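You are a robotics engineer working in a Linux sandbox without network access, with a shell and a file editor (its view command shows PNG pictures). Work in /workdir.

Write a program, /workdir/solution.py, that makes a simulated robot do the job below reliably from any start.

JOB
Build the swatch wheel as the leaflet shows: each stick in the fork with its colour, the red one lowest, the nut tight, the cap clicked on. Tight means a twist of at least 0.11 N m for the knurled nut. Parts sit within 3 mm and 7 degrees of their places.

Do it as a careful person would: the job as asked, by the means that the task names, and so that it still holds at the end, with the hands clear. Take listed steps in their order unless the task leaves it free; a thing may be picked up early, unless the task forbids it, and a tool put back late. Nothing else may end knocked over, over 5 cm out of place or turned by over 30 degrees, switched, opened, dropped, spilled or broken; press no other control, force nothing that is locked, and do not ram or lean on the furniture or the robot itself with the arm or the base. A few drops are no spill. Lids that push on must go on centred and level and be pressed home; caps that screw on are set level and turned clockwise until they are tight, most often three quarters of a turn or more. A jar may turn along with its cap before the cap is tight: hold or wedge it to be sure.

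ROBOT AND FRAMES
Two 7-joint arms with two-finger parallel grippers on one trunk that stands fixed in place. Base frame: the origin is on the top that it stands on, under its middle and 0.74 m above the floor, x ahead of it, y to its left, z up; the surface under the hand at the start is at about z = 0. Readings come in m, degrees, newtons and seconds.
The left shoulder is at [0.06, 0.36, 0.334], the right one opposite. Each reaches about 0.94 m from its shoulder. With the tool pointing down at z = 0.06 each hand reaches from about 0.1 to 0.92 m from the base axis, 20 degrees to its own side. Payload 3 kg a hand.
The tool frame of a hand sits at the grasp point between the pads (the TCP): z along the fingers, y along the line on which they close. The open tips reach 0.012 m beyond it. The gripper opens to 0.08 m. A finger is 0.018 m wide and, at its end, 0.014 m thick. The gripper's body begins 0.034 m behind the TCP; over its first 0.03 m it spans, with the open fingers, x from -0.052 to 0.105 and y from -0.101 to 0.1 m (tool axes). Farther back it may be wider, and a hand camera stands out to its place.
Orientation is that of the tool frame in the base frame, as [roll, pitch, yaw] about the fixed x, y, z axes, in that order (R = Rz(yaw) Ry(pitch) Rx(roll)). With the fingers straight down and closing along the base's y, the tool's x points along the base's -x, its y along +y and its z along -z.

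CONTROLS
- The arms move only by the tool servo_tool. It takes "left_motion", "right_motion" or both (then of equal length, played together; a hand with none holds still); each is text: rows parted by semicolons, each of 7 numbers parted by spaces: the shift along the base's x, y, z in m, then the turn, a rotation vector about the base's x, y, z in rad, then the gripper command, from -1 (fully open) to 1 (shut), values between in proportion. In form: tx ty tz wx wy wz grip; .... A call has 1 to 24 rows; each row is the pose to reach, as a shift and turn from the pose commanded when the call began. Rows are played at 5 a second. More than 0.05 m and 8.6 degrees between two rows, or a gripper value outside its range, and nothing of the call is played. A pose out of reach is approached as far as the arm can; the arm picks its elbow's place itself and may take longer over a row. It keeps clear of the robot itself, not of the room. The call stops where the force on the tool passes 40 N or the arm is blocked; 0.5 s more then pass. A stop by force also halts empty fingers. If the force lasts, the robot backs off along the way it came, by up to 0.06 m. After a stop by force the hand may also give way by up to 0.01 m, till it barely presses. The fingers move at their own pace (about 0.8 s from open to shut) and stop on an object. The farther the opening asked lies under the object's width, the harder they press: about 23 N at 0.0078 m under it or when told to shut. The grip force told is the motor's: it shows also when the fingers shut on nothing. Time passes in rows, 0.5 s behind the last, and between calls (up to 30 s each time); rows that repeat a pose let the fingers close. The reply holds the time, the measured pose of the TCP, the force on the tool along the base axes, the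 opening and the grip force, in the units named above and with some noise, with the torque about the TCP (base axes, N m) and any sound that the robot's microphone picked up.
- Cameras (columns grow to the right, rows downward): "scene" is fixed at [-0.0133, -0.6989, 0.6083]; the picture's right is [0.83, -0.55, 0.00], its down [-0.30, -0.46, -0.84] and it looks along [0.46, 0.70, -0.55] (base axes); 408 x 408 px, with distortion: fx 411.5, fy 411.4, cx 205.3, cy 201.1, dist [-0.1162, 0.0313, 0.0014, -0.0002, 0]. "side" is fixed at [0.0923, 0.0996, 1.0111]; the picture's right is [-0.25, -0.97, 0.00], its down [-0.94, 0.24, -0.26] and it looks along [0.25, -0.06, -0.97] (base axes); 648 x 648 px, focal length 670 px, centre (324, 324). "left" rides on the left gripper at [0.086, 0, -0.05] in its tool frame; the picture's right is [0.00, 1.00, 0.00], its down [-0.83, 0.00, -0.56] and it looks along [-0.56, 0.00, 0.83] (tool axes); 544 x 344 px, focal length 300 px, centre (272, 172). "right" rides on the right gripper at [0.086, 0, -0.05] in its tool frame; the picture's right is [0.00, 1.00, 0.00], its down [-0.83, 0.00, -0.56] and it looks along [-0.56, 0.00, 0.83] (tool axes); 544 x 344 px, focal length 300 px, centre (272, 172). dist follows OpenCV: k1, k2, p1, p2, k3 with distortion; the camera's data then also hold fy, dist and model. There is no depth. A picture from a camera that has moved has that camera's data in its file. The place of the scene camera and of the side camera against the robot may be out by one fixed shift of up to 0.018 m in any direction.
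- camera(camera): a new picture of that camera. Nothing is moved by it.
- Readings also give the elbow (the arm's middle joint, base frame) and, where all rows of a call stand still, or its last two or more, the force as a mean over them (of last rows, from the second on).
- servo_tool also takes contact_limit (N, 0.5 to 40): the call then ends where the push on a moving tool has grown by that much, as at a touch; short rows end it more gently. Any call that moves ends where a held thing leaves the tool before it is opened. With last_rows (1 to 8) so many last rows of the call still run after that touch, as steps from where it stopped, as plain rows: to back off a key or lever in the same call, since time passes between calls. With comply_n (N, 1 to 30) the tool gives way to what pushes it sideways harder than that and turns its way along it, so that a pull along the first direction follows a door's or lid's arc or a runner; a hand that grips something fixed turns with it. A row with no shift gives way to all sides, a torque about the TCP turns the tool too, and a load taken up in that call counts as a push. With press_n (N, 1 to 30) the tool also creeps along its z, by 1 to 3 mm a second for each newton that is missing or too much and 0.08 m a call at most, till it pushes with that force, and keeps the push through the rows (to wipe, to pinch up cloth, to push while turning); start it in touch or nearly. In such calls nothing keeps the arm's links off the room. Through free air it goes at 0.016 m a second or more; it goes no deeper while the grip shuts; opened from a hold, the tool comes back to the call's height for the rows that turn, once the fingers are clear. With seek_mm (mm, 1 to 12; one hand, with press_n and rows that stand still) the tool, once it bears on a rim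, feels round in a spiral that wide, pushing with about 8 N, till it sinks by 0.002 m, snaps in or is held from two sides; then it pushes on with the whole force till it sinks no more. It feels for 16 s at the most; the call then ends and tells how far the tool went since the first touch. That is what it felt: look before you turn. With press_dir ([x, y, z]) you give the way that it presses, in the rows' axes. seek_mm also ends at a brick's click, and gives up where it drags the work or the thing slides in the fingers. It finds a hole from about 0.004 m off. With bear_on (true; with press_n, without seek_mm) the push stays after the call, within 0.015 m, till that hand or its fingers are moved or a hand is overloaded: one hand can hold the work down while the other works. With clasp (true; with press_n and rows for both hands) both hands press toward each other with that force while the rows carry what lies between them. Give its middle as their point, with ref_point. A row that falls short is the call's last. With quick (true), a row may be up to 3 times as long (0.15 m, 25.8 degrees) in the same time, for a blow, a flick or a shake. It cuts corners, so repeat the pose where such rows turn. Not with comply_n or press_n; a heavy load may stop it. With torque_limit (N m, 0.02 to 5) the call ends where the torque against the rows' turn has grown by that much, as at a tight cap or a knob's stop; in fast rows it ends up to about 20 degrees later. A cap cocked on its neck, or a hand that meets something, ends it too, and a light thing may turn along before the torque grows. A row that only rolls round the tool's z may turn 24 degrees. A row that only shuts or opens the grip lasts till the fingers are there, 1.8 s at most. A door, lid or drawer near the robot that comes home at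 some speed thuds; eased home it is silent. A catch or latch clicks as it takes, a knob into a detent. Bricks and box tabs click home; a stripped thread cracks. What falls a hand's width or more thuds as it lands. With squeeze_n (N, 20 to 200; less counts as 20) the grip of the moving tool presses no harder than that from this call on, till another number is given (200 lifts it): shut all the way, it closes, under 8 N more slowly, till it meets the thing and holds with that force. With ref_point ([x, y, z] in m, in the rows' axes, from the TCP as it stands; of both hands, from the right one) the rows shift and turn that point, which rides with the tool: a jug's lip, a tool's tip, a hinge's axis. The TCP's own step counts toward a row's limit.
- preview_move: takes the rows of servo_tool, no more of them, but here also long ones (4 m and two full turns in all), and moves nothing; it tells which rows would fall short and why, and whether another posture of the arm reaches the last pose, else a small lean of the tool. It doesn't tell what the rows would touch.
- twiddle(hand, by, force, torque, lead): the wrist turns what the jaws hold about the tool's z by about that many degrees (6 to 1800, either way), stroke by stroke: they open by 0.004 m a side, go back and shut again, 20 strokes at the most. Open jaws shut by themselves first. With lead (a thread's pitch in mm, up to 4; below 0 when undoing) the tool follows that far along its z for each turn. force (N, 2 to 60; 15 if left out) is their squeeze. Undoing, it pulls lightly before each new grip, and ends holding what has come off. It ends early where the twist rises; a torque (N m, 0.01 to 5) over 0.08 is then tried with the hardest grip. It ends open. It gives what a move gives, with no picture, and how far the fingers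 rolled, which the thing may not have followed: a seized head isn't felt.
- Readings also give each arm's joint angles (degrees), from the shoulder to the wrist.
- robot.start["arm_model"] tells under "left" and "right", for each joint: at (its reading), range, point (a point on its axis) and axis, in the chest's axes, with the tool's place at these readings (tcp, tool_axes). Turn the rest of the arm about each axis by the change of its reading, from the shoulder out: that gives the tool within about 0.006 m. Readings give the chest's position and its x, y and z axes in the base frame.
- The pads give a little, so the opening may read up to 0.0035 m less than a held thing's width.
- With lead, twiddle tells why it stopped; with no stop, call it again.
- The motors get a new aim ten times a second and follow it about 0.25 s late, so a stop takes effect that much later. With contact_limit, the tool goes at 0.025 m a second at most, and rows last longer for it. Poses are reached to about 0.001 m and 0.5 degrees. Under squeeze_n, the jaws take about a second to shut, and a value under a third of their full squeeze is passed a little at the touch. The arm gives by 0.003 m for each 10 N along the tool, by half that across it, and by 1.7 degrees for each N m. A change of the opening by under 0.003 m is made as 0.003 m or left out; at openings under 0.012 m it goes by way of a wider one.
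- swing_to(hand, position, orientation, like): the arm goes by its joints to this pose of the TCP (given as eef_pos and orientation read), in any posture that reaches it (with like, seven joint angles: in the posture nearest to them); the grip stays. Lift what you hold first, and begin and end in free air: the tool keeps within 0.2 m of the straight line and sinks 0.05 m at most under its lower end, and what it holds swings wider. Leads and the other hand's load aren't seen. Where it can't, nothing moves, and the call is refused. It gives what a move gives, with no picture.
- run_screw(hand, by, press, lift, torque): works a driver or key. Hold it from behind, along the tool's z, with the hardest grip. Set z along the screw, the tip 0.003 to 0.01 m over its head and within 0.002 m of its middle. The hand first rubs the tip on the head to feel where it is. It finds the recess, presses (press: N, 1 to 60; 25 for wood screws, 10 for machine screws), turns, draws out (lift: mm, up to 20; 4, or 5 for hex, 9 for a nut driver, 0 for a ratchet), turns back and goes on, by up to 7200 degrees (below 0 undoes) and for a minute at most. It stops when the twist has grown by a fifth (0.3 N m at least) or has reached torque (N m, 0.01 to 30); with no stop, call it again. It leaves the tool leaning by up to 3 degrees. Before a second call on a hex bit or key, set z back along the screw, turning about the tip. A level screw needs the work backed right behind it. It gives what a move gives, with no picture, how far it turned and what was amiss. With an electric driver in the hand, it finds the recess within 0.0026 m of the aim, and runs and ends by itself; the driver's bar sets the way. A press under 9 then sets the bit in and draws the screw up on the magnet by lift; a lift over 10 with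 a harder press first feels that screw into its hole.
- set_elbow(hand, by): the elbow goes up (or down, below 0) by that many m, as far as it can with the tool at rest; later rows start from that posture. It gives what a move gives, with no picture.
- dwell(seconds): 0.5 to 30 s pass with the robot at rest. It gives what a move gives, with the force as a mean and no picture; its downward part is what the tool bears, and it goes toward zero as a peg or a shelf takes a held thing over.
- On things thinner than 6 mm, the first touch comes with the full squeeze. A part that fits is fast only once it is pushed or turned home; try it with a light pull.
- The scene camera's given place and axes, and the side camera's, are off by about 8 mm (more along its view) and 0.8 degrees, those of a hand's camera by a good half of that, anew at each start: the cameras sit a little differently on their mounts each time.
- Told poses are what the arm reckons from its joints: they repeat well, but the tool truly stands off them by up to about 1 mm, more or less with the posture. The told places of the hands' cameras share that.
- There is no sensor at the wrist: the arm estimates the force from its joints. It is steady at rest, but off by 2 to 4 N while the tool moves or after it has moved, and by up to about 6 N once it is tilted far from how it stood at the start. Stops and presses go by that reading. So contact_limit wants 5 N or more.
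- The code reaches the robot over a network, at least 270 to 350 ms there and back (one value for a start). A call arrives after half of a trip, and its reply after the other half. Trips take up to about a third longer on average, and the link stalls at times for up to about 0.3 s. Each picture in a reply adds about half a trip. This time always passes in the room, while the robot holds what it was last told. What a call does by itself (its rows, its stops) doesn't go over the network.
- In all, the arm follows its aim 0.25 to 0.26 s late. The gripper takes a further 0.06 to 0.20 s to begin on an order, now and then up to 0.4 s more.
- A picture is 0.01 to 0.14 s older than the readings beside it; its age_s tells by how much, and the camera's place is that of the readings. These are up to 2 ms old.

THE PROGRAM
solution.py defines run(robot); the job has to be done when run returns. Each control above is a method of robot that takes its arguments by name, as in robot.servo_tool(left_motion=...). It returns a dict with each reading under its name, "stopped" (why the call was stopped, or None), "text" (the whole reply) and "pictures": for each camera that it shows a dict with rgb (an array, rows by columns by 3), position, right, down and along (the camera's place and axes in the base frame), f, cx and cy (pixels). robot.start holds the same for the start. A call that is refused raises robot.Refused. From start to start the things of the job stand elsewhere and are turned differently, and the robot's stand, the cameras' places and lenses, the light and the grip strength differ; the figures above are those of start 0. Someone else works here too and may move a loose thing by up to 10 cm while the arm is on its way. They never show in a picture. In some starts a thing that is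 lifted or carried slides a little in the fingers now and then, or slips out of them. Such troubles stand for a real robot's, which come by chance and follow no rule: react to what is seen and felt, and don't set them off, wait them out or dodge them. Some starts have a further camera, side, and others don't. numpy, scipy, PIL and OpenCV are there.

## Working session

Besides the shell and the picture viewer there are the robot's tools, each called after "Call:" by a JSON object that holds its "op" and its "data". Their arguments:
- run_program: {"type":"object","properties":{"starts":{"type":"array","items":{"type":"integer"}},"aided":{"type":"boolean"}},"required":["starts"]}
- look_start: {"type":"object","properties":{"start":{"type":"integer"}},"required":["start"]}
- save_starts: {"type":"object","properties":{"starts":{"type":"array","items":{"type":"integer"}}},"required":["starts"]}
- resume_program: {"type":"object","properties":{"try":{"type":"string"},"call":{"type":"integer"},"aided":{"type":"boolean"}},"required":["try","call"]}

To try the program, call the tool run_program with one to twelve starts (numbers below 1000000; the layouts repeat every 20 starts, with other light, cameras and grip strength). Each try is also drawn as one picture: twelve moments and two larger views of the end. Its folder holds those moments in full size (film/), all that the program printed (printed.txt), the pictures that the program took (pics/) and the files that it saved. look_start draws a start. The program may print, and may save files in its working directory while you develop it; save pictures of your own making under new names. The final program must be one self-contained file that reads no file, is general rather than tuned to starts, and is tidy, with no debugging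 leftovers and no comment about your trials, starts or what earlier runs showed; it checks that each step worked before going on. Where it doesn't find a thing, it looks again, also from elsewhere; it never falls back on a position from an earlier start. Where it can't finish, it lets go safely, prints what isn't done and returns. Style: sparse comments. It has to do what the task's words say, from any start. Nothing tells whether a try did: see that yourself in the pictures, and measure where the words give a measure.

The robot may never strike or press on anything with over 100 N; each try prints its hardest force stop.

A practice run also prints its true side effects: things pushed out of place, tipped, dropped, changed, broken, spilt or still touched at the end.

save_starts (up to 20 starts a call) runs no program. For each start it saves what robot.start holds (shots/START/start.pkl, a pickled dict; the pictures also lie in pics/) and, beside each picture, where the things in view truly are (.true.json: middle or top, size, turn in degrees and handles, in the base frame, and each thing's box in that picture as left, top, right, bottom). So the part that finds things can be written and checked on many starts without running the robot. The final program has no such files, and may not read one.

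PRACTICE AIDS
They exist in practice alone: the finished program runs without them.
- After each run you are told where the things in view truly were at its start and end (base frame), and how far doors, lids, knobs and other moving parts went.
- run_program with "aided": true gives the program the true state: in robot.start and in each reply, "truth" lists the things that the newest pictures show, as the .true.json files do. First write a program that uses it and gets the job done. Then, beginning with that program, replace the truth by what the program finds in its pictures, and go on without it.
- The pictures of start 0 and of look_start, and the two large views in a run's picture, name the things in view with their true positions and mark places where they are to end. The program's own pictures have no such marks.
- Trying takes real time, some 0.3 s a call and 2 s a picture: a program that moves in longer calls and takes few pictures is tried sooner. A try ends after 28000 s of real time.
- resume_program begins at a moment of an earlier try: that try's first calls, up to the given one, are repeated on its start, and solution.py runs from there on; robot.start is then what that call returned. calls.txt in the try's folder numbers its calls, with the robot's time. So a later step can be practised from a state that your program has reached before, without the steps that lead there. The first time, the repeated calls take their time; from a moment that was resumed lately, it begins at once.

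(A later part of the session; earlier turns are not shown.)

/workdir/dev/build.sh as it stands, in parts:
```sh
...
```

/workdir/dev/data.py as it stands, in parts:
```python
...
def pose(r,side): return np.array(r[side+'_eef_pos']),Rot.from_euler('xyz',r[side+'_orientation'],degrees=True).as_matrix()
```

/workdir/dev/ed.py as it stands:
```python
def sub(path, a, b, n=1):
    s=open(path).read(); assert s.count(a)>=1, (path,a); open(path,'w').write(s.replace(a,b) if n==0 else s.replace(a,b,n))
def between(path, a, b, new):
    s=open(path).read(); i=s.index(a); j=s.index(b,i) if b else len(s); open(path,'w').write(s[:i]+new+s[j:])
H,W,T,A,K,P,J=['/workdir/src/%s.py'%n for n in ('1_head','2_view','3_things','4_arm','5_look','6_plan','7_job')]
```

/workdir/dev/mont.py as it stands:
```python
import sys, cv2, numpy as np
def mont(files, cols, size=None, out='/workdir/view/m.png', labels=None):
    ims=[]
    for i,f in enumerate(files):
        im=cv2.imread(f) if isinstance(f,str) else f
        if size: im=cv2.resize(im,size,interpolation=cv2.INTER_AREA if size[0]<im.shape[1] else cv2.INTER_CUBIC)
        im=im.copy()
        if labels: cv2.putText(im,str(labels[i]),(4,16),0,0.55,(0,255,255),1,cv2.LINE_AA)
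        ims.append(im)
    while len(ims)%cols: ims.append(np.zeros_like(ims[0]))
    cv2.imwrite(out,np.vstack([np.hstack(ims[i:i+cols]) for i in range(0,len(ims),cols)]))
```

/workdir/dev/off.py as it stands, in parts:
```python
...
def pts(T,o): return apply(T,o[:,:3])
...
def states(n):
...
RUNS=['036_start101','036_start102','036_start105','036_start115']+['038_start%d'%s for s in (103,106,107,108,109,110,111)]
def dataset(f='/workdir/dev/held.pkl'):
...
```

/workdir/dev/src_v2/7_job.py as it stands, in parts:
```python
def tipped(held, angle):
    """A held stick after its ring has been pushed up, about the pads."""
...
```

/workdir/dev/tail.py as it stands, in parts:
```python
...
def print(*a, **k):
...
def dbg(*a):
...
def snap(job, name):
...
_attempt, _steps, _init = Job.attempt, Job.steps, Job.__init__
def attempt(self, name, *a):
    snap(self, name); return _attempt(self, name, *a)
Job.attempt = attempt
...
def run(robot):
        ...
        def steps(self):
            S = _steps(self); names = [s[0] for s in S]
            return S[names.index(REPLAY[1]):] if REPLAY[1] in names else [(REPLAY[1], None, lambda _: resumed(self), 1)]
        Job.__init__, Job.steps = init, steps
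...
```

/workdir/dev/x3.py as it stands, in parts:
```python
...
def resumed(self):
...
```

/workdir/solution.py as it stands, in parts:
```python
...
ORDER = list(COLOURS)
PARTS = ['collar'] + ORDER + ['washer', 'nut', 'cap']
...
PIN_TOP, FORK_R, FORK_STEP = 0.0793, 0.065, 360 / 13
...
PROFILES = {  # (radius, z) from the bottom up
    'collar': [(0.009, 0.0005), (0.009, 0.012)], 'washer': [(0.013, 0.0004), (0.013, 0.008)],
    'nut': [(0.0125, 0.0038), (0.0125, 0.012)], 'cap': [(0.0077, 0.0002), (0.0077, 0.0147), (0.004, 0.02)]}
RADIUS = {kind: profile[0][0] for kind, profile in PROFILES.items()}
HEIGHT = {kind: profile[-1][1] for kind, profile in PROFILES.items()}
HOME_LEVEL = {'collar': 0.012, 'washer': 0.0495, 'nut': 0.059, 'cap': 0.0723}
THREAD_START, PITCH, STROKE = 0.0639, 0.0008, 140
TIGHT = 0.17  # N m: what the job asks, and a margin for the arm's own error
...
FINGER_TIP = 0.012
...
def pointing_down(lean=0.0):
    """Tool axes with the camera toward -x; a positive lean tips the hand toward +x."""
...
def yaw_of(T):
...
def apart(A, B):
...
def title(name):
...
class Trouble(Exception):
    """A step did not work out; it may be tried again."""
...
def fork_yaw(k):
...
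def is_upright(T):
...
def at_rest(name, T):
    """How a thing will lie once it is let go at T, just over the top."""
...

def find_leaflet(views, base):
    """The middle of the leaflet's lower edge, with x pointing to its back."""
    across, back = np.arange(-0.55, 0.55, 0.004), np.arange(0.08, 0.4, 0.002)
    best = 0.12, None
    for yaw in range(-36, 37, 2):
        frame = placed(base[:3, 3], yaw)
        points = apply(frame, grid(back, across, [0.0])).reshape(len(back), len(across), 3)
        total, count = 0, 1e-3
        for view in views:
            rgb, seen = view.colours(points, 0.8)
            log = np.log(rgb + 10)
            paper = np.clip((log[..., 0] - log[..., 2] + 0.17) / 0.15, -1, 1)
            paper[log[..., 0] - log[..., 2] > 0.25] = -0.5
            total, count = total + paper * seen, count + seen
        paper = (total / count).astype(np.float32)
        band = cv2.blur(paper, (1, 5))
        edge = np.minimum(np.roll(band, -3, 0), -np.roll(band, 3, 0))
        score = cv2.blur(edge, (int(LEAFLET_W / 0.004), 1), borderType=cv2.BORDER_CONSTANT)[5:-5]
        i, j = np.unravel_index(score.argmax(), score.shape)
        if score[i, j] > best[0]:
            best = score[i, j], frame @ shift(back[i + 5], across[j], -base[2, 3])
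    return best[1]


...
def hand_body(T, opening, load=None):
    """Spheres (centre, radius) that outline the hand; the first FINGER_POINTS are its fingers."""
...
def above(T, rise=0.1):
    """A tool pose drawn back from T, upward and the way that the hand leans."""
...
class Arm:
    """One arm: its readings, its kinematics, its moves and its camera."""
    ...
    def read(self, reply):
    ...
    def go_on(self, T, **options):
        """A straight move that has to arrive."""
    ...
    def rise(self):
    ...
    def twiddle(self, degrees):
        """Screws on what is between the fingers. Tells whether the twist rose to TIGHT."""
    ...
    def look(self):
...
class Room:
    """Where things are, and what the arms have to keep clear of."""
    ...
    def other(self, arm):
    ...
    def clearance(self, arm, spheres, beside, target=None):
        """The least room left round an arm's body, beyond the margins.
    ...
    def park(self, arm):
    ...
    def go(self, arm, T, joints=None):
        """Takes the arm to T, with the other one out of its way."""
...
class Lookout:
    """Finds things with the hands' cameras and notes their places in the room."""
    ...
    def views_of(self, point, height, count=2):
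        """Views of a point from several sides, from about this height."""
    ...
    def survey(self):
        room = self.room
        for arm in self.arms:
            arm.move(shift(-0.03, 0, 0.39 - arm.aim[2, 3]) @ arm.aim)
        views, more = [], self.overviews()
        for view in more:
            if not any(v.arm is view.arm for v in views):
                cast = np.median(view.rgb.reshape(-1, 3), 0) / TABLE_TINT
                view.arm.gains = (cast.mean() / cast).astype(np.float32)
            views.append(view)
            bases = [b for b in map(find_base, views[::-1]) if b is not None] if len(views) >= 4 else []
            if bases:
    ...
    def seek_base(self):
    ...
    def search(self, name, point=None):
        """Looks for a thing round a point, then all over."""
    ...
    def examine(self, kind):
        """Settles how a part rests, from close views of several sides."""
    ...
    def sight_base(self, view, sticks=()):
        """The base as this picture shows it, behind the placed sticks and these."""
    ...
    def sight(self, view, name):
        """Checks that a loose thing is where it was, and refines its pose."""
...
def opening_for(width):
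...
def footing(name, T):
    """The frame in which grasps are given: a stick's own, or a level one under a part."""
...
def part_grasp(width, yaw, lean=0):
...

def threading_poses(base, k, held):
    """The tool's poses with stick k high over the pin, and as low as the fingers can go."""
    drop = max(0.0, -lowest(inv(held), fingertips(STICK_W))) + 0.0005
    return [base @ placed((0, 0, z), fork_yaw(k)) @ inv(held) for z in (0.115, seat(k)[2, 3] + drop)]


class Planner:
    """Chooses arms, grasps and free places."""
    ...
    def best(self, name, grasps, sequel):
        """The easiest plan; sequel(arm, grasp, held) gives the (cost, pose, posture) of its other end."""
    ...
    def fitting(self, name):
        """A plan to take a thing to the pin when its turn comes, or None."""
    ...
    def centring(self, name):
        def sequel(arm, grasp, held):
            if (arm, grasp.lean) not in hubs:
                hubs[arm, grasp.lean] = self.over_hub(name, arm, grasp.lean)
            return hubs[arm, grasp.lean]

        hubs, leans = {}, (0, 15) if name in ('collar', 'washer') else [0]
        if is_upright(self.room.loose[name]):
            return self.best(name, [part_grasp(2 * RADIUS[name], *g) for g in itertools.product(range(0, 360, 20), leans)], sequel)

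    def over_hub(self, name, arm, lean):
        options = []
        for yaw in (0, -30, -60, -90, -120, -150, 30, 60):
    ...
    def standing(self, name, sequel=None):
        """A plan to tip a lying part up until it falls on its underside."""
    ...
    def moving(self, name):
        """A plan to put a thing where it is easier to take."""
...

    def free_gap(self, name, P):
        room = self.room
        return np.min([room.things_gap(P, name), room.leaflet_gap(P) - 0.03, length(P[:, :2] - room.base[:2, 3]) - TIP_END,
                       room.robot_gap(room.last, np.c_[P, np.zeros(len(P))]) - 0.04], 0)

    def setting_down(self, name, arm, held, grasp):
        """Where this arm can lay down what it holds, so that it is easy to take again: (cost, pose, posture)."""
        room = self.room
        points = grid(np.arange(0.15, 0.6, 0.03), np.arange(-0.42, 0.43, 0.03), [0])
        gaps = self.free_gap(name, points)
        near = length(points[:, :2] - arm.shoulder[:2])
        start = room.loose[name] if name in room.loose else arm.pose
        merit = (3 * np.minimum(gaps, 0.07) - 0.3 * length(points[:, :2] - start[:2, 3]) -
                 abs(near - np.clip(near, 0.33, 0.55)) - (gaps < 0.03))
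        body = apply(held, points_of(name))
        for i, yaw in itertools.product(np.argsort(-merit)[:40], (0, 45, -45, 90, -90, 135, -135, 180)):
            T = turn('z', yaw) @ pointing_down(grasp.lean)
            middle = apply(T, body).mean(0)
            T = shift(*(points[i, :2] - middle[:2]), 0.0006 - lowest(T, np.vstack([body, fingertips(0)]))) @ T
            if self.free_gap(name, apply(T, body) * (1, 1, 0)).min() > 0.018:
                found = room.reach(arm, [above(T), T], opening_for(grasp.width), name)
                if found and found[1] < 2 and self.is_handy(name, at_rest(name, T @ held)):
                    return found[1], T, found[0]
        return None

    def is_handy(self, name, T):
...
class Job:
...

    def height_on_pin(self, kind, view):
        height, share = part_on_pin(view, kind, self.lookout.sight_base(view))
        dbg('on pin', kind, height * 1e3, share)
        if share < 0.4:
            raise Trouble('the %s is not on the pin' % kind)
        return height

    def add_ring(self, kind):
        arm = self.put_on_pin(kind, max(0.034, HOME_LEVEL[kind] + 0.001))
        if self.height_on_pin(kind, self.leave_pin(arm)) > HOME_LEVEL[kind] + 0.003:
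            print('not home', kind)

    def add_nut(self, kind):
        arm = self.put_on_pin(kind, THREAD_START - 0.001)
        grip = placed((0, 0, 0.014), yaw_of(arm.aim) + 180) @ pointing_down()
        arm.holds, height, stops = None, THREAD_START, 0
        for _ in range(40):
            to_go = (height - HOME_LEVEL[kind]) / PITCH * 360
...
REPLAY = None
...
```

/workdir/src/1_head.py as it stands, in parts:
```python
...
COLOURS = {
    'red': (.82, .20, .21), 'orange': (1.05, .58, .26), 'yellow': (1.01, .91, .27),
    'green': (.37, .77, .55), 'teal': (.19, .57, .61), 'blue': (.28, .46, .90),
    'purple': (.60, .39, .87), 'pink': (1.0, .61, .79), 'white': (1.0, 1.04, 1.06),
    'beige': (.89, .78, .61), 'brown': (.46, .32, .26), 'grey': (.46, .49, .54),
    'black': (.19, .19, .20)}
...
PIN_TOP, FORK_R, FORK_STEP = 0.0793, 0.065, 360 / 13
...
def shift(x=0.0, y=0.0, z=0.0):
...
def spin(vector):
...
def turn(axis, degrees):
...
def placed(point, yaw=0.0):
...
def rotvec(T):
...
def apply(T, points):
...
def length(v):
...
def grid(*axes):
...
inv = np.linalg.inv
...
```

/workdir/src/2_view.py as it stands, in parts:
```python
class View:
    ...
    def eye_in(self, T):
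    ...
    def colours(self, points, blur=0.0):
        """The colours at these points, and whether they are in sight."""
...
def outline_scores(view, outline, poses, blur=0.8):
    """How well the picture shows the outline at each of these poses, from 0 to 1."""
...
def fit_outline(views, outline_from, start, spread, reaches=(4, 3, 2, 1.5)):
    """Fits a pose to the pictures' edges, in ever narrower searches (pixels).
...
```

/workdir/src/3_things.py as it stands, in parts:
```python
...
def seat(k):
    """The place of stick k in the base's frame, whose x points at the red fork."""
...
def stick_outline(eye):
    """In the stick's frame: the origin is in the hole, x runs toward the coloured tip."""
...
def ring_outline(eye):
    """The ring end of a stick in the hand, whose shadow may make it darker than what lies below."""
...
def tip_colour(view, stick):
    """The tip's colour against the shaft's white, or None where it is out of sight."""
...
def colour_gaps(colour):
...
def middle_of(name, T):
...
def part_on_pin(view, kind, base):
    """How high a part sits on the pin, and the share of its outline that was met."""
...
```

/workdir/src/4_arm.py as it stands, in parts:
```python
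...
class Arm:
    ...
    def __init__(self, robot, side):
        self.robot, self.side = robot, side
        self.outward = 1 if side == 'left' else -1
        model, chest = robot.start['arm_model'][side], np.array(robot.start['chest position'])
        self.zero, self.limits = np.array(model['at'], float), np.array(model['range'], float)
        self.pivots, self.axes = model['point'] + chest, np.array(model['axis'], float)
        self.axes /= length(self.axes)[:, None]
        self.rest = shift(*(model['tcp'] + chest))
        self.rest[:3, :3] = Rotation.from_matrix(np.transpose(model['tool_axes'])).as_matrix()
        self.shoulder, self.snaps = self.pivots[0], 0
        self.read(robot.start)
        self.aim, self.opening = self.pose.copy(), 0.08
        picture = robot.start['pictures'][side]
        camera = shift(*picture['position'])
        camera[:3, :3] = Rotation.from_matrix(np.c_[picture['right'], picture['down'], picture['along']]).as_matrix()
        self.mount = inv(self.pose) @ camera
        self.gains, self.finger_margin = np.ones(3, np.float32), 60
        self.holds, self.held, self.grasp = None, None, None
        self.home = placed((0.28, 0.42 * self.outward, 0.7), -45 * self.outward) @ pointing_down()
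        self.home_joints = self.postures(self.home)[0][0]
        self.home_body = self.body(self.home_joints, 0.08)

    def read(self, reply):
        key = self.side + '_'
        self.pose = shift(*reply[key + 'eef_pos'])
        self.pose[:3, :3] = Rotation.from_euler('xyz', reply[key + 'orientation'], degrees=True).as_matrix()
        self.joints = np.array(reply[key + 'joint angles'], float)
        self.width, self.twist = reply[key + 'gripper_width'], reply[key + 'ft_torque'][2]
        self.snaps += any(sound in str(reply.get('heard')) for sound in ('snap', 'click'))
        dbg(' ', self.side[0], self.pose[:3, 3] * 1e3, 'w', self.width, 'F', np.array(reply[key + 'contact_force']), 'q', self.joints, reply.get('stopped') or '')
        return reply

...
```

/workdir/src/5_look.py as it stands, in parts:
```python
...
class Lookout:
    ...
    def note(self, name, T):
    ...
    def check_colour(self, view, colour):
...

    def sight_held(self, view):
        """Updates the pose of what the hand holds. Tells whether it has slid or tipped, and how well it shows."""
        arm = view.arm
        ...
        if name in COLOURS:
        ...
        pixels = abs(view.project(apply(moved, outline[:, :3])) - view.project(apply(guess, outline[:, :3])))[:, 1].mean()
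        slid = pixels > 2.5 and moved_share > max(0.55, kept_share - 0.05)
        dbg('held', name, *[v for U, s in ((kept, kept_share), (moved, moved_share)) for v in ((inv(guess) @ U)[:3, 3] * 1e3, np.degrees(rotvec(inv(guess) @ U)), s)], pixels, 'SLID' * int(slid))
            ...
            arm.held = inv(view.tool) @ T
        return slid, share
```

```bash
cd /workdir/dev; cat > t35.py <<'EOF'
from off import *
D=[v for v in dataset() if v.s.tag!='ring_is_on']
LK=object.__new__(Lookout); rng=np.random.default_rng(0)
out={}
S=[v for v in D if v.s.holds in COLOURS][::4]+[v for v in D if v.s.holds not in COLOURS]
for v in S:
    name=v.s.holds; v.arm.holds,v.arm.held=name,v.s.prior.copy()
    slid,sh=LK.sight_held(v); true=v.arm.held.copy(); kind='stick' if name in COLOURS else name
    if slid: continue
    pads=apply(true,(inv(true)[0,3],0,0)) if kind=='stick' else middle_of(name,true)
    x,z,a=rng.uniform(-1,1,3)*((.008,.002,15) if kind=='stick' else (.004,.003,10))*(rng.random(3)<.6)
    if kind!='stick': z=abs(z)
    v.arm.held=inv(shift(*(pads+(x,0,z)))@turn('y',a)@shift(*-pads))@true
    slid,sh=LK.sight_held(v); E=inv(true)@v.arm.held
    out.setdefault(kind,[]).append((slid,sh,*(E[:3,3]*1e3),np.degrees(rotvec(E))[1],x*1e3,z*1e3,a))
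for k,o in out.items():
    o=np.array(o,float); print(k,len(o),'slid',o[:,0].sum(),'share',np.percentile(o[:,1],[0,5,50]),'err50',np.percentile(abs(o[:,2:6]),50,0),'err90',np.percentile(abs(o[:,2:6]),90,0))
    print(o[(abs(o[:,2])>1)|(o[:,1]<.45)])
EOF
time python3 t35.py
```

```text
stick 74 slid 56.0 share [0.32 0.73 0.91] err50 [0.21 0.01 0.44 0.69] err90 [0.63 0.07 1.44 3.17]
[[  0.     0.51   5.26  -0.04  -7.9  -12.85   4.13   0.    12.87]
 [  0.     0.84  -1.26   0.09   1.9    0.11  -1.69   1.97   0.  ]
 [  0.     0.32   2.46   0.04 -11.85 -14.27   1.28  -1.24  14.27]]
collar 30 slid 14.0 share [0.39 0.41 0.75] err50 [0.59 0.02 0.25 1.36] err90 [1.58 0.08 0.99 6.49]
[[ 1.    0.81  1.02 -0.01 -0.61 -1.16 -1.55  0.    3.02]
 [ 0.    0.43 -3.71 -0.01  1.66  9.88 -3.08  1.02 -9.87]
 [ 1.    0.84  1.04  0.   -0.58 -1.36 -1.47  0.   -0.12]
 [ 1.    0.72  1.37  0.01 -0.77 -1.36  3.76  2.57  5.63]
 [ 0.    0.72 -1.08  0.    0.26  4.11 -0.95  0.   -4.11]
 [ 0.    0.42  1.19 -0.03  0.09 -7.16  0.49  0.    7.17]
 [ 0.    0.46  1.06 -0.03  0.16 -8.22  0.    0.    8.24]
 [ 0.    0.54 -1.68 -0.2   1.75 -2.94 -1.98  1.94  2.88]
 [ 0.    0.41  0.58  0.02  0.63 -6.41  0.    0.58  6.41]
 [ 0.    0.7  -2.53 -0.15  1.44  0.16 -2.56  1.64 -0.  ]
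 [ 0.    0.39  1.57  0.04  0.11 -5.32  1.01  0.    5.4 ]
 [ 1.    0.57  1.36 -0.02 -0.71 -1.09  1.94  0.19  0.  ]]
washer 22 slid 15.0 share [0.43 0.6  0.83] err50 [0.38 0.02 0.24 0.82] err90 [1.44 0.04 0.85 3.08]
[[ 0.    0.43  0.41  0.06  0.85 -5.73 -0.    0.82  5.78]
 [ 1.    0.89  1.2   0.02 -0.79 -0.93 -0.48  1.64  0.02]
 [ 1.    0.88  1.17 -0.03 -0.84 -1.55 -3.02  0.    0.68]
 [ 0.    0.6  -1.46 -0.04  0.32  5.58 -1.    0.16 -5.67]
 [ 1.    0.92  1.25 -0.03 -0.85 -1.46 -3.05  0.    2.47]
 [ 0.    0.69 -2.48 -0.02  1.57  0.15 -2.85  1.49  0.  ]
 [ 1.    0.88  1.52 -0.03 -0.98 -0.91  0.79  2.83 -0.  ]]
nut 22 slid 17.0 share [0.53 0.54 0.93] err50 [0.39 0.02 0.19 0.57] err90 [1.19 0.03 0.61 1.41]
[[ 1.    0.95  1.22  0.04 -0.61 -1.19  0.    0.    9.99]
 [ 0.    0.68 -2.73 -0.1   1.61  0.17 -2.78  1.8  -0.  ]
 [ 1.    0.92  1.51 -0.01 -0.84 -1.43  1.85  0.    9.56]]
cap 20 slid 13.0 share [0.62 0.83 0.97] err50 [0.48 0.01 0.2  1.05] err90 [1.6  0.04 1.62 7.55]
[[ 0.    1.   -1.57  0.03  0.04  8.36 -0.    0.   -8.37]
 [ 0.    0.62  1.22 -0.31  0.19 -7.5   0.    0.    7.54]
 [ 0.    0.85 -1.93 -0.1   2.16 -7.11 -3.36  2.36  7.11]
 [ 1.    1.   -2.03  0.02  1.72 -1.05 -3.38  0.7  -0.  ]]
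real	1m19.003s
user	1m14.838s
sys	0m2.167s
```

```bash
cd /workdir/dev; python3 - <<'EOF'
from ed import *
sub(K,"slid = pixels > 2.5 and moved_share > max(0.55, kept_share - 0.05)","slid = moved_share > max(0.55, kept_share + (-0.05 if pixels > 2.5 else 0.18))")
EOF
(python3 t34.py | grep -v "start108\|start105" > /tmp/o34.txt &) ; python3 t35.py; sleep 15; cat /tmp/o34.txt
```

```text
stick 74 slid 59.0 share [0.7  0.77 0.91] err50 [0.18 0.01 0.44 0.64] err90 [0.59 0.07 1.23 2.31]
[[ 0.    0.84 -1.26  0.09  1.9   0.11 -1.69  1.97  0.  ]]
collar 30 slid 21.0 share [0.39 0.62 0.77] err50 [0.61 0.02 0.26 1.15] err90 [1.36 0.07 0.72 2.75]
[[ 1.    0.81  1.02 -0.01 -0.61 -1.16 -1.55  0.    3.02]
 [ 1.    0.84  1.04  0.   -0.58 -1.36 -1.47  0.   -0.12]
 [ 1.    0.72  1.37  0.01 -0.77 -1.36  3.76  2.57  5.63]
 [ 0.    0.72 -1.08  0.    0.26  4.11 -0.95  0.   -4.11]
 [ 1.    0.69  1.33  0.08 -0.76 -1.29 -0.    1.04  4.69]
 [ 0.    0.7  -2.53 -0.15  1.44  0.16 -2.56  1.64 -0.  ]
 [ 0.    0.39  1.57  0.04  0.11 -5.32  1.01  0.    5.4 ]
 [ 1.    0.57  1.36 -0.02 -0.71 -1.09  1.94  0.19  0.  ]]
washer 22 slid 19.0 share [0.8  0.81 0.84] err50 [0.33 0.01 0.22 0.68] err90 [1.24 0.03 0.85 1.56]
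[[ 1.    0.89  1.2   0.02 -0.79 -0.93 -0.48  1.64  0.02]
 [ 1.    0.88  1.17 -0.03 -0.84 -1.55 -3.02  0.    0.68]
 [ 1.    0.92  1.25 -0.03 -0.85 -1.46 -3.05  0.    2.47]
 [ 1.    0.88 -1.42  0.01  0.94  1.56  0.61  0.   -3.36]
 [ 1.    0.88  1.52 -0.03 -0.98 -0.91  0.79  2.83 -0.  ]]
nut 22 slid 20.0 share [0.8  0.87 0.94] err50 [0.39 0.01 0.19 0.61] err90 [1.19 0.02 0.61 1.18]
[[ 1.    0.95  1.22  0.04 -0.61 -1.19  0.    0.    9.99]
 [ 1.    0.95  1.87  0.02 -1.12 -1.36 -0.    0.49  4.72]
 [ 1.    0.92  1.51 -0.01 -0.84 -1.43  1.85  0.    9.56]]
cap 20 slid 14.0 share [0.84 0.85 0.97] err50 [0.35 0.01 0.19 1.04] err90 [1.6  0.03 1.62 7.2 ]
[[ 0.    1.   -1.57  0.03  0.04  8.36 -0.    0.   -8.37]
 [ 0.    0.85 -1.93 -0.1   2.16 -7.11 -3.36  2.36  7.11]
 [ 1.    1.   -2.03  0.02  1.72 -1.05 -3.38  0.7  -0.  ]]
```

```bash
sleep 20; cat /tmp/o34.txt | tail -12; cd /workdir; grep -h "seated" runs/03[68]_*/dbg.txt | awk '{print $(NF-1), $NF-$(NF-1)}' | sort -n | head -8;  grep -h "seated" runs/03[68]_*/dbg.txt | awk '{print $NF-$(NF-1), $0}' | sort -rn | head -5; grep -h "on pin" runs/03[68]_*/dbg.txt | awk '{print $4, $6}' | sort -k1,1 -k2,2n | awk '!s[$1]++ || s[$1]<3'
```

```text
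start103 47 red [ 1.04 -0.16  0.22] [-0.01  0.01 -0.  ] 0.93 [ 0.62 -0.07  1.88] [ 0.04 -0.64  0.08] 0.95 4.19 SLID
start103 48 red [ 1.06 -0.18  0.21] [-0.03  0.01 -0.04] 0.82 [ 0.52 -0.03  2.51] [-0.11 -1.81  0.25] 0.98 4.64 SLID
start106 67 purple [0.55 0.09 0.29] [-0.04 -0.04  0.05] 1.0 [-0.2   0.1   1.42] [-0.18  0.52 -0.06] 1.0 2.6 SLID
start106 68 purple [0.61 0.08 0.3 ] [ 0.01 -0.03  0.09] 0.95 [-0.12  0.1   1.31] [-0.08  1.04  0.11] 0.94 2.58 SLID
start107 40 red [0.87 0.14 0.25] [ 0.    0.03 -0.16] 0.6 [-0.69 -0.03  3.26] [-0.13  7.78 -0.22] 0.98 3.88 SLID
start111 108 grey [0.62 0.25 0.27] [-0.05 -0.   -0.32] 0.93 [0.7  0.27 0.35] [ 0.13 -2.08 -0.23] 0.96 3.26 SLID
start111 109 grey [0.64 0.24 0.28] [ 0.   -0.01 -0.24] 0.94 [0.5  0.25 0.48] [ 0.04  0.1  -0.08] 0.9 2.93 SLID
collar 30 slid 0.0 share [0.54 0.62 0.8 ] px [0.75 1.02 1.33] mean [-0.02  0.05 -0.04] sd [0.15 0.12 0.1 ]
stick 323 slid 25.0 share [0.46 0.76 0.93] px [ 0.75  2.75 64.65] mean [0.05 0.01 0.16] sd [0.25 0.17 0.54]
washer 22 slid 0.0 share [0.76 0.8  0.84] px [0.21 0.83 0.91] mean [ 0.06  0.1  -0.06] sd [0.12 0.09 0.07]
nut 22 slid 0.0 share [0.82 0.86 0.92] px [0.24 0.42 0.46] mean [-0.03  0.03  0.03] sd [0.07 0.09 0.06]
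cap 20 slid 0.0 share [0.88 0.91 0.97] px [0.36 1.09 1.17] mean [-0.1   0.01 -0.05] sd [0.16 0.09 0.08]
0.5477 0
0.5494 0
0.5546 0
0.5748 0
0.587 0
0.5871 0
0.5977 0
0.6315 0
0 [537] seated [1.5 1.5 0. ] 0.7163 0.7163
0 [515] seated [1.5 0.  0. ] 0.6315 0.6315
0 [511] seated [10.5  0.   0. ] 0.5546 0.5546
0 [498] seated [0. 0. 0.] 0.7799 0.7799
0 [492] seated [1.5 0.  0. ] 0.7564 0.7564
cap 0.7898
cap 0.8327
collar 0.5394
collar 0.6013
nut 0.6157
nut 0.6225
washer 0.7873
washer 0.7957
```

```bash
cd /workdir/dev; cat > t36.py <<'EOF'
from off import *
def seated(view,base,k):
    place=base@seat(k)
    lifts = grid(np.arange(0, 0.04, 0.0015), np.arange(0, 0.016, 0.0015), (-1.4, -0.7, 0, 0.7, 1.4))
    poses = [place @ placed((0, 0, ring), yaw) @ spin((0, (ring - fork) / FORK_R, 0)) for ring, fork, yaw in lifts]
    o=stick_outline(view.eye_in(place)); scores = outline_scores(view, o, poses)
    low=lifts[:,1]<.005; i=np.argmax(scores-~low); T,sh=fit_outline([view],stick_outline,poses[i],(.0003,.0003,.001,1,1,1),(2,1.5))
    return scores[low].max(), scores.max(), sh, view.colours(pts(place,o))[1].mean()
pos,neg,parts=[],[],{}
for r in RUNS:
    L,V=states(r)
    for i,v in enumerate(V):
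        if v.tag.startswith('leave_pin'):
            k=v.s.stack; step=[n for n,s in L['snaps'].items() if s[1]<=i][-1]
            if step in COLOURS:
                pos.append(seated(v,v.s.base,k))
                if k<12: neg.append(seated(v,v.s.base,k+1))
            if step=='collar': neg.append(seated(v,v.s.base,0))
            nxt={'black':'washer','washer':'nut','nut':'cap'}.get(step)
            if nxt: parts.setdefault(nxt,[]).append(part_on_pin(v,nxt,v.s.base))
    c=[v for i,v in enumerate(V) if i<L['snaps']['collar'][1] and length(v.eye-v.s.base[:3,3])<.25] if 0 else [v for v in V[:25] if length(v.eye-V[-1].s.base[:3,3])<.25 and v.s.stack==0][:4]
    B=[v for v in V if v.tag.startswith('leave_pin')][0].s.base
    parts.setdefault('collar',[]).extend(part_on_pin(v,'collar',B) for v in c)
print('pos',np.percentile(pos,[0,2,10,50],0));print('neg',np.percentile(neg,[50,90,98,100],0))
for k,p in parts.items(): print(k,(np.array(p)*(1e3,1)).T)
EOF
time python3 t36.py
```

```text
pos [[0.51 0.51 0.56 0.83]
 [0.57 0.57 0.67 0.88]
 [0.67 0.67 0.72 1.  ]
 [0.76 0.76 0.82 1.  ]]
neg [[0.27 0.27 0.38 1.  ]
 [0.38 0.38 0.49 1.  ]
 [0.41 0.41 0.56 1.  ]
 [0.46 0.5  0.66 1.  ]]
washer [[81.4  70.16 47.42 75.22 79.9  78.14 71.34 79.04 80.5  79.65]
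 [ 0.24  0.3   0.05  0.32  0.2   0.34  0.34  0.16  0.2   0.2 ]]
nut [[67.9  82.11 81.22 81.58 81.65 81.52 79.48 78.62 68.04 81.59]
 [ 0.29  0.35  0.17  0.19  0.35  0.2   0.21  0.38  0.24  0.25]]
cap [[77.88 76.89 77.01 76.78 76.71 77.22 76.57 77.14 77.11 78.2 ]
 [ 0.18  0.17  0.18  0.2   0.13  0.33  0.29  0.19  0.22  0.17]]
collar [[47.   81.13 21.38 70.62 45.78 75.87 18.55 71.76 47.61 76.24 19.22 71.61 45.61 69.59 55.1  70.88 46.16 81.33 19.98 70.56 49.35 77.26 73.89 71.58 48.72 77.65 56.21
  70.9  45.56 76.51 19.7  70.7  48.33 78.17 20.73 70.7  47.84 75.23 19.11 70.62 47.33 74.86 19.45 70.5 ]
 [ 0.11  0.17  0.08  0.19  0.1   0.33  0.09  0.2   0.11  0.17  0.1   0.22  0.11  0.15  0.1   0.19  0.1   0.18  0.07  0.14  0.11  0.19  0.07  0.22  0.1   0.25  0.07
   0.23  0.18  0.34  0.13  0.29  0.11  0.28  0.08  0.22  0.16  0.36  0.14  0.31  0.09  0.23  0.07  0.21]]
real	0m48.906s
user	0m46.993s
sys	0m2.054s
```

```bash
cd /workdir/dev; cat > t37.py <<'EOF'
from off import *
pos,neg=[],[]
def g(v,k):
    c=tip_colour(v,v.s.base@seat(k)); return -1 if c is None else colour_gaps(c)[k]
for r in RUNS:
    L,V=states(r)
    for i,v in enumerate(V):
        if v.tag.startswith('leave_pin'):
            k=v.s.stack; step=[n for n,s in L['snaps'].items() if s[1]<=i][-1]
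            if step in COLOURS:
                pos.append(g(v,k))
                if pos[-1]>.3 or pos[-1]<0: print(r,i,step,round(pos[-1],2))
                if k<12: neg.append(g(v,k+1))
print('pos',np.percentile(pos,[0,2,10,50,90,98,100]));print('neg',np.percentile(neg,[0,2,10,50]))
EOF
time python3 t37.py
```

```text
036_start102 46 red 0.57
036_start102 118 black 0.46
036_start105 71 purple -1
036_start105 77 pink -1
036_start115 125 black 0.35
038_start103 110 brown -1
038_start103 125 black 0.5
038_start107 114 black 0.47
038_start108 129 teal 0.39
038_start111 117 black 0.33
pos [-1.   -0.32  0.02  0.09  0.22  0.46  0.57]
neg [-1.  -1.  -1.   1.7]
real	0m2.694s
user	0m1.886s
sys	0m0.943s
```

```bash
cd /workdir/dev; cat > /tmp/e2.py <<'EOF'
from ed import *
sub(P,'''def threading_poses(''','''def side_grasp(kind, yaw, lean):
    """For a part that lies on its side. Taken askew, it turns as the fingers close."""
    c, s = abs(turn('z', yaw)[:2, 0])
    grasp = part_grasp(2 * RADIUS[kind] * c + HEIGHT[kind] * s, yaw, lean)
    return grasp._replace(cost=grasp.cost + 4 * c * s)


def threading_poses(''')
between(P,"        if is_upright(self.room.loose[name]):\n            ways =","    def free_gap",'''        if is_upright(self.room.loose[name]):
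            return self.best(name, [part_grasp(2 * RADIUS[name], *g) for g in itertools.product(range(0, 360, 10), leans)], sequel)
        return self.best(name, [side_grasp(name, *g) for g in itertools.product(range(0, 360, 15), leans)], sequel)

''')
sub(P,"def setting_down(self, name, arm, held, grasp):","def setting_down(self, name, arm, held, grasp, anywhere=False):")
sub(P,"if found and found[1] < 2 and self.is_handy(name, at_rest(name, T @ held)):","if found and (anywhere or (found[1] < 2 and self.is_handy(name, at_rest(name, T @ held)))):")
sub(H,"THREAD_START, PITCH","LET_GO_LEVEL = {'collar': 0.034, 'washer': 0.0505, 'nut': 0.0629, 'cap': 0.0723}\nDOWN_LEVEL = {'collar': 0.015, 'washer': 0.056, 'nut': 0.0655, 'cap': 0.0757}  # any higher, it is stuck on the pin\nTHREAD_START, PITCH")
sub(H,"THREAD_START, PITCH, STROKE = 0.0639, 0.0008, 140","PITCH, STROKE = 0.0008, 140")
sub(T,'''def find_leaflet(''','''def stick_in_fork(view, k, base):
    """Whether stick k lies in its fork. Its ring may still hang on the pin: the washer takes it down."""
    place = base @ seat(k)
    lifts = grid(np.arange(0, 0.04, 0.0015), np.arange(0, 0.016, 0.0015), (-1.4, -0.7, 0, 0.7, 1.4))
    poses = [place @ placed((0, 0, ring), yaw) @ spin((0, (ring - fork) / FORK_R, 0)) for ring, fork, yaw in lifts]
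    scores = outline_scores(view, stick_outline(view.eye_in(place)), poses)
    home, tint = scores[lifts[:, 1] < 0.005].max(), tip_colour(view, place)
    dbg('seated', lifts[scores.argmax()] * [1e3, 1e3, 1], None if tint is None else colour_gaps(tint)[k], home, scores.max())
    return home > max(0.37 if tint is not None and colour_gaps(tint)[k] < 0.7 else 0.5, scores.max() - 0.05)


def find_leaflet(''')
open(J,'w').write('''Step = namedtuple('Step', 'title thing action tries needed')


class Job:
    def __init__(self, robot):
        self.robot = robot
        self.room = Room([Arm(robot, 'left'), Arm(robot, 'right')])
        self.lookout, self.planner = Lookout(self.room), Planner(self.room)
        self.setbacks, self.last_grasp, self.at_pin = 0, None, None

    # Taking and letting go

    def take(self, name, plan):
        def at_thing():
            return footing(name, room.loose[name]) @ grasp.pose

        room, arm, grasp = self.room, plan.arm, plan.grasp
        dbg('PLAN', name, arm.side, round(plan.cost, 2), 'lean', grasp.lean, grasp.pose[:3, 3] * 1e3, grasp.shallow, plan.pick, plan.place)
        self.last_grasp = name, arm.side, grasp.lean
        room.go(arm, above(at_thing()), plan.pick)
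        arm.move(opening=opening_for(grasp.width), rest=2)
        view = arm.look()
        self.lookout.sight(view, name, 0.015)
        if name in COLOURS:
            self.lookout.check_colour(view, name)
        arm.go_on(above(at_thing(), 0.025))
        self.lookout.sight(arm.look(), name, 0.006)
        arm.go_on(at_thing() @ shift(z=-0.002 * grasp.shallow), step=0.003, contact_limit=8)
        if grasp.shallow:
            arm.move(at_thing() @ shift(z=0.002), step=0.0005, contact_limit=6)
        arm.move(opening=0.0)
        if not 0.48 * grasp.width < arm.width < grasp.width + 0.003:
            raise Trouble('the fingers missed the %s' % title(name))
        thing = room.loose.pop(name)
        arm.holds, arm.held, arm.grasp = name, inv(arm.pose) @ thing, grasp
        arm.held[1, 3] -= apply(arm.held, (grasp.pose[0, 3], 0, 0) if name in COLOURS else (0, 0, HEIGHT[name] / 2))[1]
        straight_up = PIN_TOP + 0.008 - thing[2, 3] if apart(thing, room.base) < 0.005 else 0.02
        arm.move(shift(z=straight_up) @ arm.aim, step=0.01, rest=0)
        arm.move(above(arm.aim, 0.1 - straight_up))
        self.check_held(arm)

    def check_held(self, arm):
        if arm.width < 0.004:
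            raise Trouble('the %s slipped out of the fingers' % title(arm.holds))

    def check_grip(self, arm):
        """Looks at how a thing sits in the fingers, before it goes on the pin."""
        self.check_held(arm)
        if self.lookout.sight_held(arm.look()) < 0.35 and self.setbacks < 2:
            raise Trouble('the %s is not in the fingers as it was' % title(arm.holds))

    def carry(self, arm, T, joints):
        self.room.go(arm, T, joints)
        arm.move()
        self.check_held(arm)

    def release(self, arm, gap):
        arm.move(opening=arm.width + gap)
        arm.holds = None

    def set_down(self, arm, T, joints):
        name = arm.holds
        self.carry(arm, above(T), joints)
        arm.go_on(above(T, 0.015))
        arm.move(T, step=0.002, contact_limit=8)
        self.check_held(arm)
        self.lookout.note(name, at_rest(name, arm.pose @ arm.held))
        self.release(arm, 0.014)
        arm.move(above(arm.aim))

    def make_ready(self, name):
        """Moves a thing, or stands it up, until there is a plan to fit it. Gives that plan."""
        room = self.room
        if name not in room.loose:
            self.lookout.search(name)
        for _ in range(6):
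            if name in self.lookout.doubted:
                self.lookout.examine(name)
            plan = self.planner.fitting(name)
            if plan and plan.cost < 5:
                return plan
            lies = name in PROFILES and not is_upright(room.loose[name])
            move = lies and self.planner.standing(name) or self.planner.moving(name)
            if plan and (not move or plan.cost < move.cost + 3):
                return plan
            if not move:
                break
            self.take(name, move)
            self.set_down(move.arm, move.goal, move.place)
        raise Trouble('the %s cannot be reached' % title(name))

    # Onto the pin

    def fit(self, name):
        plan = self.make_ready(name)
        arm = plan.arm
        self.take(name, plan)
        self.at_pin = name
        if name in COLOURS:
            self.thread_stick(ORDER.index(name), plan)
        else:
            self.thread_part(name, plan)
        self.release(arm, 0.006 if name in COLOURS else 0.008)
        arm.move(shift(z=0.125 - arm.aim[2, 3]) @ arm.aim)
        if not self.is_in_place(name, arm.look()):
            raise Trouble('the %s is not in its place' % title(name))

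    def is_in_place(self, name, view):
        """Checks a thing that was let go at the pin, and notes how it sits there."""
        room = self.room
        if name in COLOURS:
            k = ORDER.index(name)
            room.stack += stick_in_fork(view, k, self.lookout.sight_base(view, [room.base @ seat(k)]))
            return room.stack > k
        height = self.lookout.height_on_pin(name, view)
        if height is not None and height > DOWN_LEVEL[name]:
            room.loose[name] = room.base @ shift(z=height)
        elif height is not None:
            room.loose.pop(name, None)
            return True
        return False

    def thread_stick(self, k, plan):
        def over_pin(z, ahead):
            return base @ placed((0, 0, z), fork_yaw(k)) @ shift(ahead) @ inv(arm.held)

        room, arm = self.room, plan.arm
        self.carry(arm, threading_poses(room.base, k, arm.held)[0], plan.place)
        eye = apply(inv(arm.held), arm.mount[:3, 3])
        pin_in_sight = max(0.0, 0.045 + 0.07 * eye[0] / eye[2])
        for attempt, offset in enumerate((0, 0, 0.0009, -0.0009, 0.0016, -0.0016)):
            view = arm.look()
            self.lookout.sight_held(view)
            base = self.lookout.sight_base(view, [arm.pose @ arm.held])
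            hand = hand_body(threading_poses(base, k, arm.held)[1], 0.016)
            if room.clearance(arm, hand, room.other(arm).home_body, arm.holds) < -0.004:
                raise Trouble('the %s has tipped in the fingers' % title(arm.holds))
            arm.go_on(over_pin(PIN_TOP + 0.007, pin_in_sight), rest=2)
            self.check_grip(arm)
            arm.go_on(over_pin(PIN_TOP + 0.003, offset))
            dbg('hover', (inv(base) @ arm.pose @ arm.held)[:3, 3] * 1e3)
            stopped = arm.move(over_pin(PIN_TOP - 0.013, offset), step=0.0015, contact_limit=6)
            self.check_held(arm)
            if not stopped and self.lookout.ring_is_down(arm.look(), 0.08 + 0.05 * attempt):
                arm.move(threading_poses(base, k, arm.held)[1], step=0.003, contact_limit=8)
                return
            arm.go_on(shift(z=0.115 - (arm.aim @ arm.held)[2, 3]) @ arm.aim)
        raise Trouble('the %s does not go on the pin' % title(arm.holds))

    def thread_part(self, kind, plan):
        def at(z):
            return hub @ shift(z=z) @ inv(arm.held)

        def is_on():
            self.check_held(arm)
            return (inv(hub) @ arm.pose @ arm.held)[2, 3] < PIN_TOP - 0.004

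        arm = plan.arm
        arm.held = shift(*arm.held[:3, 3]) @ inv(pointing_down(plan.grasp.lean))
        self.carry(arm, plan.goal, plan.place)
        self.room.snaps_at_start = sum(each.snaps for each in self.room.arms)
        for attempt in range(4):
            view = arm.look()
            base = self.lookout.sight_base(view)
            self.lookout.sight_held(view)
            hub = base @ turn('z', yaw_of(plan.goal) + 180 - yaw_of(base))
            arm.go_on(at(PIN_TOP + 0.005), rest=2)
            self.check_grip(arm)
            arm.go_on(at(PIN_TOP + 0.002))
            arm.move(at(PIN_TOP - 0.005), step=0.001, contact_limit=6)
            if attempt and not is_on():
                arm.move(press_n=5, press_dir=[0, 0, -1], seek_mm=1 + attempt, rest=4)
            dbg('entry', (inv(hub) @ arm.pose @ arm.held)[:3, 3] * 1e3)
            if is_on():
                break
            arm.go_on(at(0.11))
        else:
            raise Trouble('the %s does not go on the pin' % kind)
        for _ in range(3):
            before = arm.aim[2, 3]
            if not arm.move(at(LET_GO_LEVEL[kind]), step=0.002, contact_limit=8) or before - arm.aim[2, 3] < 0.001:
                break
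        dbg('down', (inv(hub) @ arm.pose @ arm.held)[:3, 3] * 1e3)

    # Fastening

    def hand_to_hub(self, kind):
        """Brings an open hand over a part on the pin. Gives the arm, the tool's axes and the part's height."""
        for arm in (self.room.last, self.room.other(self.room.last)):
            found = self.planner.over_hub(kind, arm, 0)
            if found:
                self.room.go(arm, *found[1:])
                arm.move(opening=2 * RADIUS[kind] + 0.008, rest=2)
                return arm, turn('z', yaw_of(arm.aim) + 180) @ pointing_down(), self.height_of(kind, arm)
        raise Trouble('the hub is out of reach')

    def height_of(self, kind, arm):
        height = self.lookout.height_on_pin(kind, arm.look())
        if height is None or height > DOWN_LEVEL[kind]:
            raise Trouble('the %s is not down on the pin' % kind)
        return height

    def tighten_nut(self):
        """Stroke by stroke, centring the hand anew each time, as the base is loose."""
        def at_nut():
            return shift(*self.room.base[:2, 3], height + FINGER_TIP + 0.002) @ axes

        arm, axes, height = self.hand_to_hub('nut')
        stops = strokes_at_home = 0
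        for _ in range(45):
            arm.go_on(at_nut(), step=0.01)
            degrees = (height - HOME_LEVEL['nut']) / PITCH * 360 - 60
            stops = stops + 1 if arm.twiddle(np.clip(degrees, 50, STROKE)) else 0
            arm.go_on(at_nut(), rest=2)
            height = self.height_of('nut', arm)
            short = height - HOME_LEVEL['nut']
            strokes_at_home += short < 0.0004
            if (stops >= 2 and short < 0.0007 * (stops - 1)) or strokes_at_home > 10:
                arm.move(shift(z=0.05) @ arm.aim)
                return
            if stops == 5:
                break
        raise Trouble('the nut does not screw down tight')

    def press_cap(self):
        """With the shut fingers, ever harder, until it clicks."""
        def clicked():
            return sum(each.snaps for each in self.room.arms) > self.room.snaps_at_start

        arm, axes, height = self.hand_to_hub('cap')
        top = shift(*self.room.base[:2, 3], height + HEIGHT['cap'] + FINGER_TIP) @ axes
        for force, step in ((24, 0.001), (37, 0.001), (40, 0.005)):
            if not clicked():
                arm.go_on(shift(z=0.004) @ top, opening=0.0, rest=4)
                arm.move(shift(z=-0.0005) @ top, contact_limit=6)
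                arm.move(shift(z=-0.019) @ top, step=step, contact_limit=force)
                dbg('press', force, clicked())
        arm.go_on(shift(z=0.02) @ top, opening=0.03, rest=2)
        if self.height_of('cap', arm) > HOME_LEVEL['cap'] + 0.0007 and not clicked():
            raise Trouble('the cap has not clicked on')

    # The whole job

    def empty_hands(self):
        for arm in self.room.arms:
            if arm.opening == 0:
                arm.move(rest=3)
            if arm.holds and arm.width > 0.004:
                arm.rise()
                choose = partial(self.planner.setting_down, arm.holds, arm, arm.held, arm.grasp)
                place = choose() or choose(anywhere=True)
                if not place:
                    raise Trouble('there is no free place for the %s' % title(arm.holds))
                self.set_down(arm, *place[1:])
            elif arm.opening == 0:
                self.release(arm, 0.01)

    def recover(self, name):
        """Empties the hands and finds the thing again. Tells whether it has come to its place after all."""
        room = self.room
        point = room.last.pose[:3, 3] * (1, 1, 0)
        self.planner.failures[self.last_grasp] += 1
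        if 'base' in self.lookout.doubted:
            self.lookout.seek_base()
        self.empty_hands()
        if name is None:
            return False
        if name == self.at_pin and (name not in room.loose or apart(room.loose[name], room.base) < 0.005):
            room.loose.pop(name, None)
            if any(self.is_in_place(name, view) for view in self.lookout.views_of(room.base[:3, 3] + (0, 0, 0.04), 0.2, 2, 10)):
                return True
            if name in room.loose:
                return False
        self.lookout.search(name, middle_of(name, room.loose[name]) if name in room.loose else point)
        return False

    def finish(self):
        self.empty_hands()
        for arm in self.room.arms:
            self.room.park(arm)

    def attempt(self, step):
        self.last_grasp = None
        for self.setbacks in range(step.tries):
            try:
                if not (self.setbacks and self.recover(step.thing)):
                    step.action()
                return True
            except (Trouble, self.robot.Refused) as trouble:
                print('Setback:', trouble)
        return False

    def steps(self):
        """Things that are hard to take are laid ready first, while there is room round the wheel."""
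        yield Step('find the things', None, self.lookout.survey, 3, True)
        for name in PARTS:
            yield Step('lay the %s ready' % title(name), name, partial(self.make_ready, name), 3, False)
        for name in PARTS:
            yield Step('fit the %s' % title(name), name, partial(self.fit, name), 7, True)
            if name == 'nut':
                yield Step('tighten the nut', None, self.tighten_nut, 3, True)
        yield Step('click the cap on', None, self.press_cap, 3, True)

    def build(self):
        steps = list(self.steps())
        while steps and (self.attempt(steps[0]) or not steps[0].needed):
            steps.pop(0)
        left = [step.title for step in steps if step.needed]
        if not self.attempt(Step('clear the hands', None, self.finish, 3, True)):
            left.append('clear the hands')
        print('Not done: %s.' % ', '.join(left) if left else 'The swatch wheel is built.')


def run(robot):
    Job(robot).build()
''')
sub(K,'''    def sight_held(self, view):
        """Updates the pose of what the hand holds. Tells whether it has slid or tipped, and how well it shows."""''','''    def height_on_pin(self, kind, view):
        height, share = part_on_pin(view, kind, self.sight_base(view))
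        dbg('on pin', kind, height * 1e3, share)
        return height if share > 0.45 else None

    def ring_is_down(self, view, doubt):
        """Whether the held stick's ring has come down with the hand, rather than being held up by the pin."""
        stick, pivot = view.tool @ view.arm.held, inv(view.arm.held)[0, 3]
        changes = grid(np.r_[-2:4, 10:30], np.arange(-3, 4) * 0.001)
        poses = [stick @ shift(pivot) @ turn('y', angle) @ shift(slide - pivot) for angle, slide in changes]
        outline = ring_outline(view.eye_in(stick))
        scores = outline_scores(view, outline[length(outline[:, :2]) > 0.004], poses)
        dbg('tipped', changes[scores.argmax()] * (1, 1e3), scores[changes[:, 0] < 4].max(), scores[changes[:, 0] > 4].max())
        return scores[changes[:, 0] < 4].max() > scores.max() - doubt

    def sight_held(self, view):
        """Updates the pose of what the hand holds, as it may have slid or tipped. Gives the share met."""''')
sub(K,"        return slid, share\n","        return share\n")
s=open(J).read()
s=s.replace("        self.room.snaps_at_start = sum(each.snaps for each in self.room.arms)\n","        for each in self.room.arms:\n            each.heard_click = False\n")
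s=s.replace("            return sum(each.snaps for each in self.room.arms) > self.room.snaps_at_start","            return any(each.heard_click for each in self.room.arms)")
open(J,'w').write(s)
sub(A,"self.shoulder, self.snaps = self.pivots[0], 0","self.shoulder, self.heard_click = self.pivots[0], False")
sub(A,"self.snaps += any(","self.heard_click |= any(")
sub(A,"self.width, self.twist = reply[key + 'gripper_width'], reply[key + 'ft_torque'][2]","self.width = reply[key + 'gripper_width']")
sub('/workdir/dev/tail.py','''def attempt(self, name, *a):
    snap(self, name); return _attempt(self, name, *a)''','''def label(step):
    w = step.title.split()
    return {'find': 'survey', 'lay': 'ready ' + w[2], 'fit': w[2], 'tighten': 'tighten', 'click': 'press', 'clear': 'end'}[w[0]]
def attempt(self, step):
    snap(self, label(step)); return _attempt(self, step)''')
sub('/workdir/dev/tail.py','''            S = _steps(self); names = [s[0] for s in S]
            return S[names.index(REPLAY[1]):] if REPLAY[1] in names else [(REPLAY[1], None, lambda _: resumed(self), 1)]''','''            S = list(_steps(self)); names = [label(s) for s in S]
            S = S[names.index(REPLAY[1]):]
            return [s for s in S[:globals().get('STEPS', 99)]]''')
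EOF
PYTHONPATH=. python3 /tmp/e2.py; ./build.sh; python3 -m pyflakes ../solution.py 2>&1 | head; grep -n "Any call that moves\|left the\|leaves" -r ../runs/*/printed.txt | head -3
```

```text
1859 solution.py
python3.13: No module named pyflakes
```

```bash
cd /workdir/dev; python3 - <<'EOF'
from ed import *
sub(K,'''            arm.move(shift(-0.03, 0, 0.39 - arm.aim[2, 3]) @ arm.aim)''','''            if arm.aim[2, 3] < 0.39:
                arm.move(shift(-0.03, 0, 0.39 - arm.aim[2, 3]) @ arm.aim)''')
EOF
./build.sh; cat > lint.py <<'EOF'
import ast,builtins,re,sys
s=open('/workdir/solution.py').read(); t=ast.parse(s)
stored={n.id for n in ast.walk(t) if isinstance(n,ast.Name) and not isinstance(n.ctx,ast.Load)}|{n.name for n in ast.walk(t) if isinstance(n,(ast.FunctionDef,ast.ClassDef,ast.ExceptHandler))}|{a.arg for a in ast.walk(t) if isinstance(a,ast.arg)}|{(a.asname or a.name) for a in ast.walk(t) if isinstance(a,ast.alias)}
loaded={n.id for n in ast.walk(t) if isinstance(n,ast.Name) and isinstance(n.ctx,ast.Load)}; attrs={n.attr for n in ast.walk(t) if isinstance(n,ast.Attribute) and isinstance(n.ctx,ast.Load)}
sattrs={n.attr for n in ast.walk(t) if isinstance(n,ast.Attribute) and not isinstance(n.ctx,ast.Load)}
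print('undefined',loaded-stored-set(dir(builtins)))
print('unused',stored-loaded-attrs-{None}, sattrs-attrs)
own={n.attr for n in ast.walk(t) if isinstance(n,ast.Attribute) and re.search(r'(^|\.)(self|room|arm|lookout|planner|view)$',ast.unparse(n.value))}
print('unknown attrs',own-stored-sattrs)
print('long',[i+1 for i,l in enumerate(s.split('\n')) if len(l)>125 and 'dbg' not in l])
EOF
./build.sh final; python3 lint.py; ./build.sh
```

```text
1860 solution.py
1761 solution.py
undefined set()
unused {'_', '__init__'} {'size'}
unknown attrs set()
long [1017, 1380, 1410, 1716]
1860 solution.py
```

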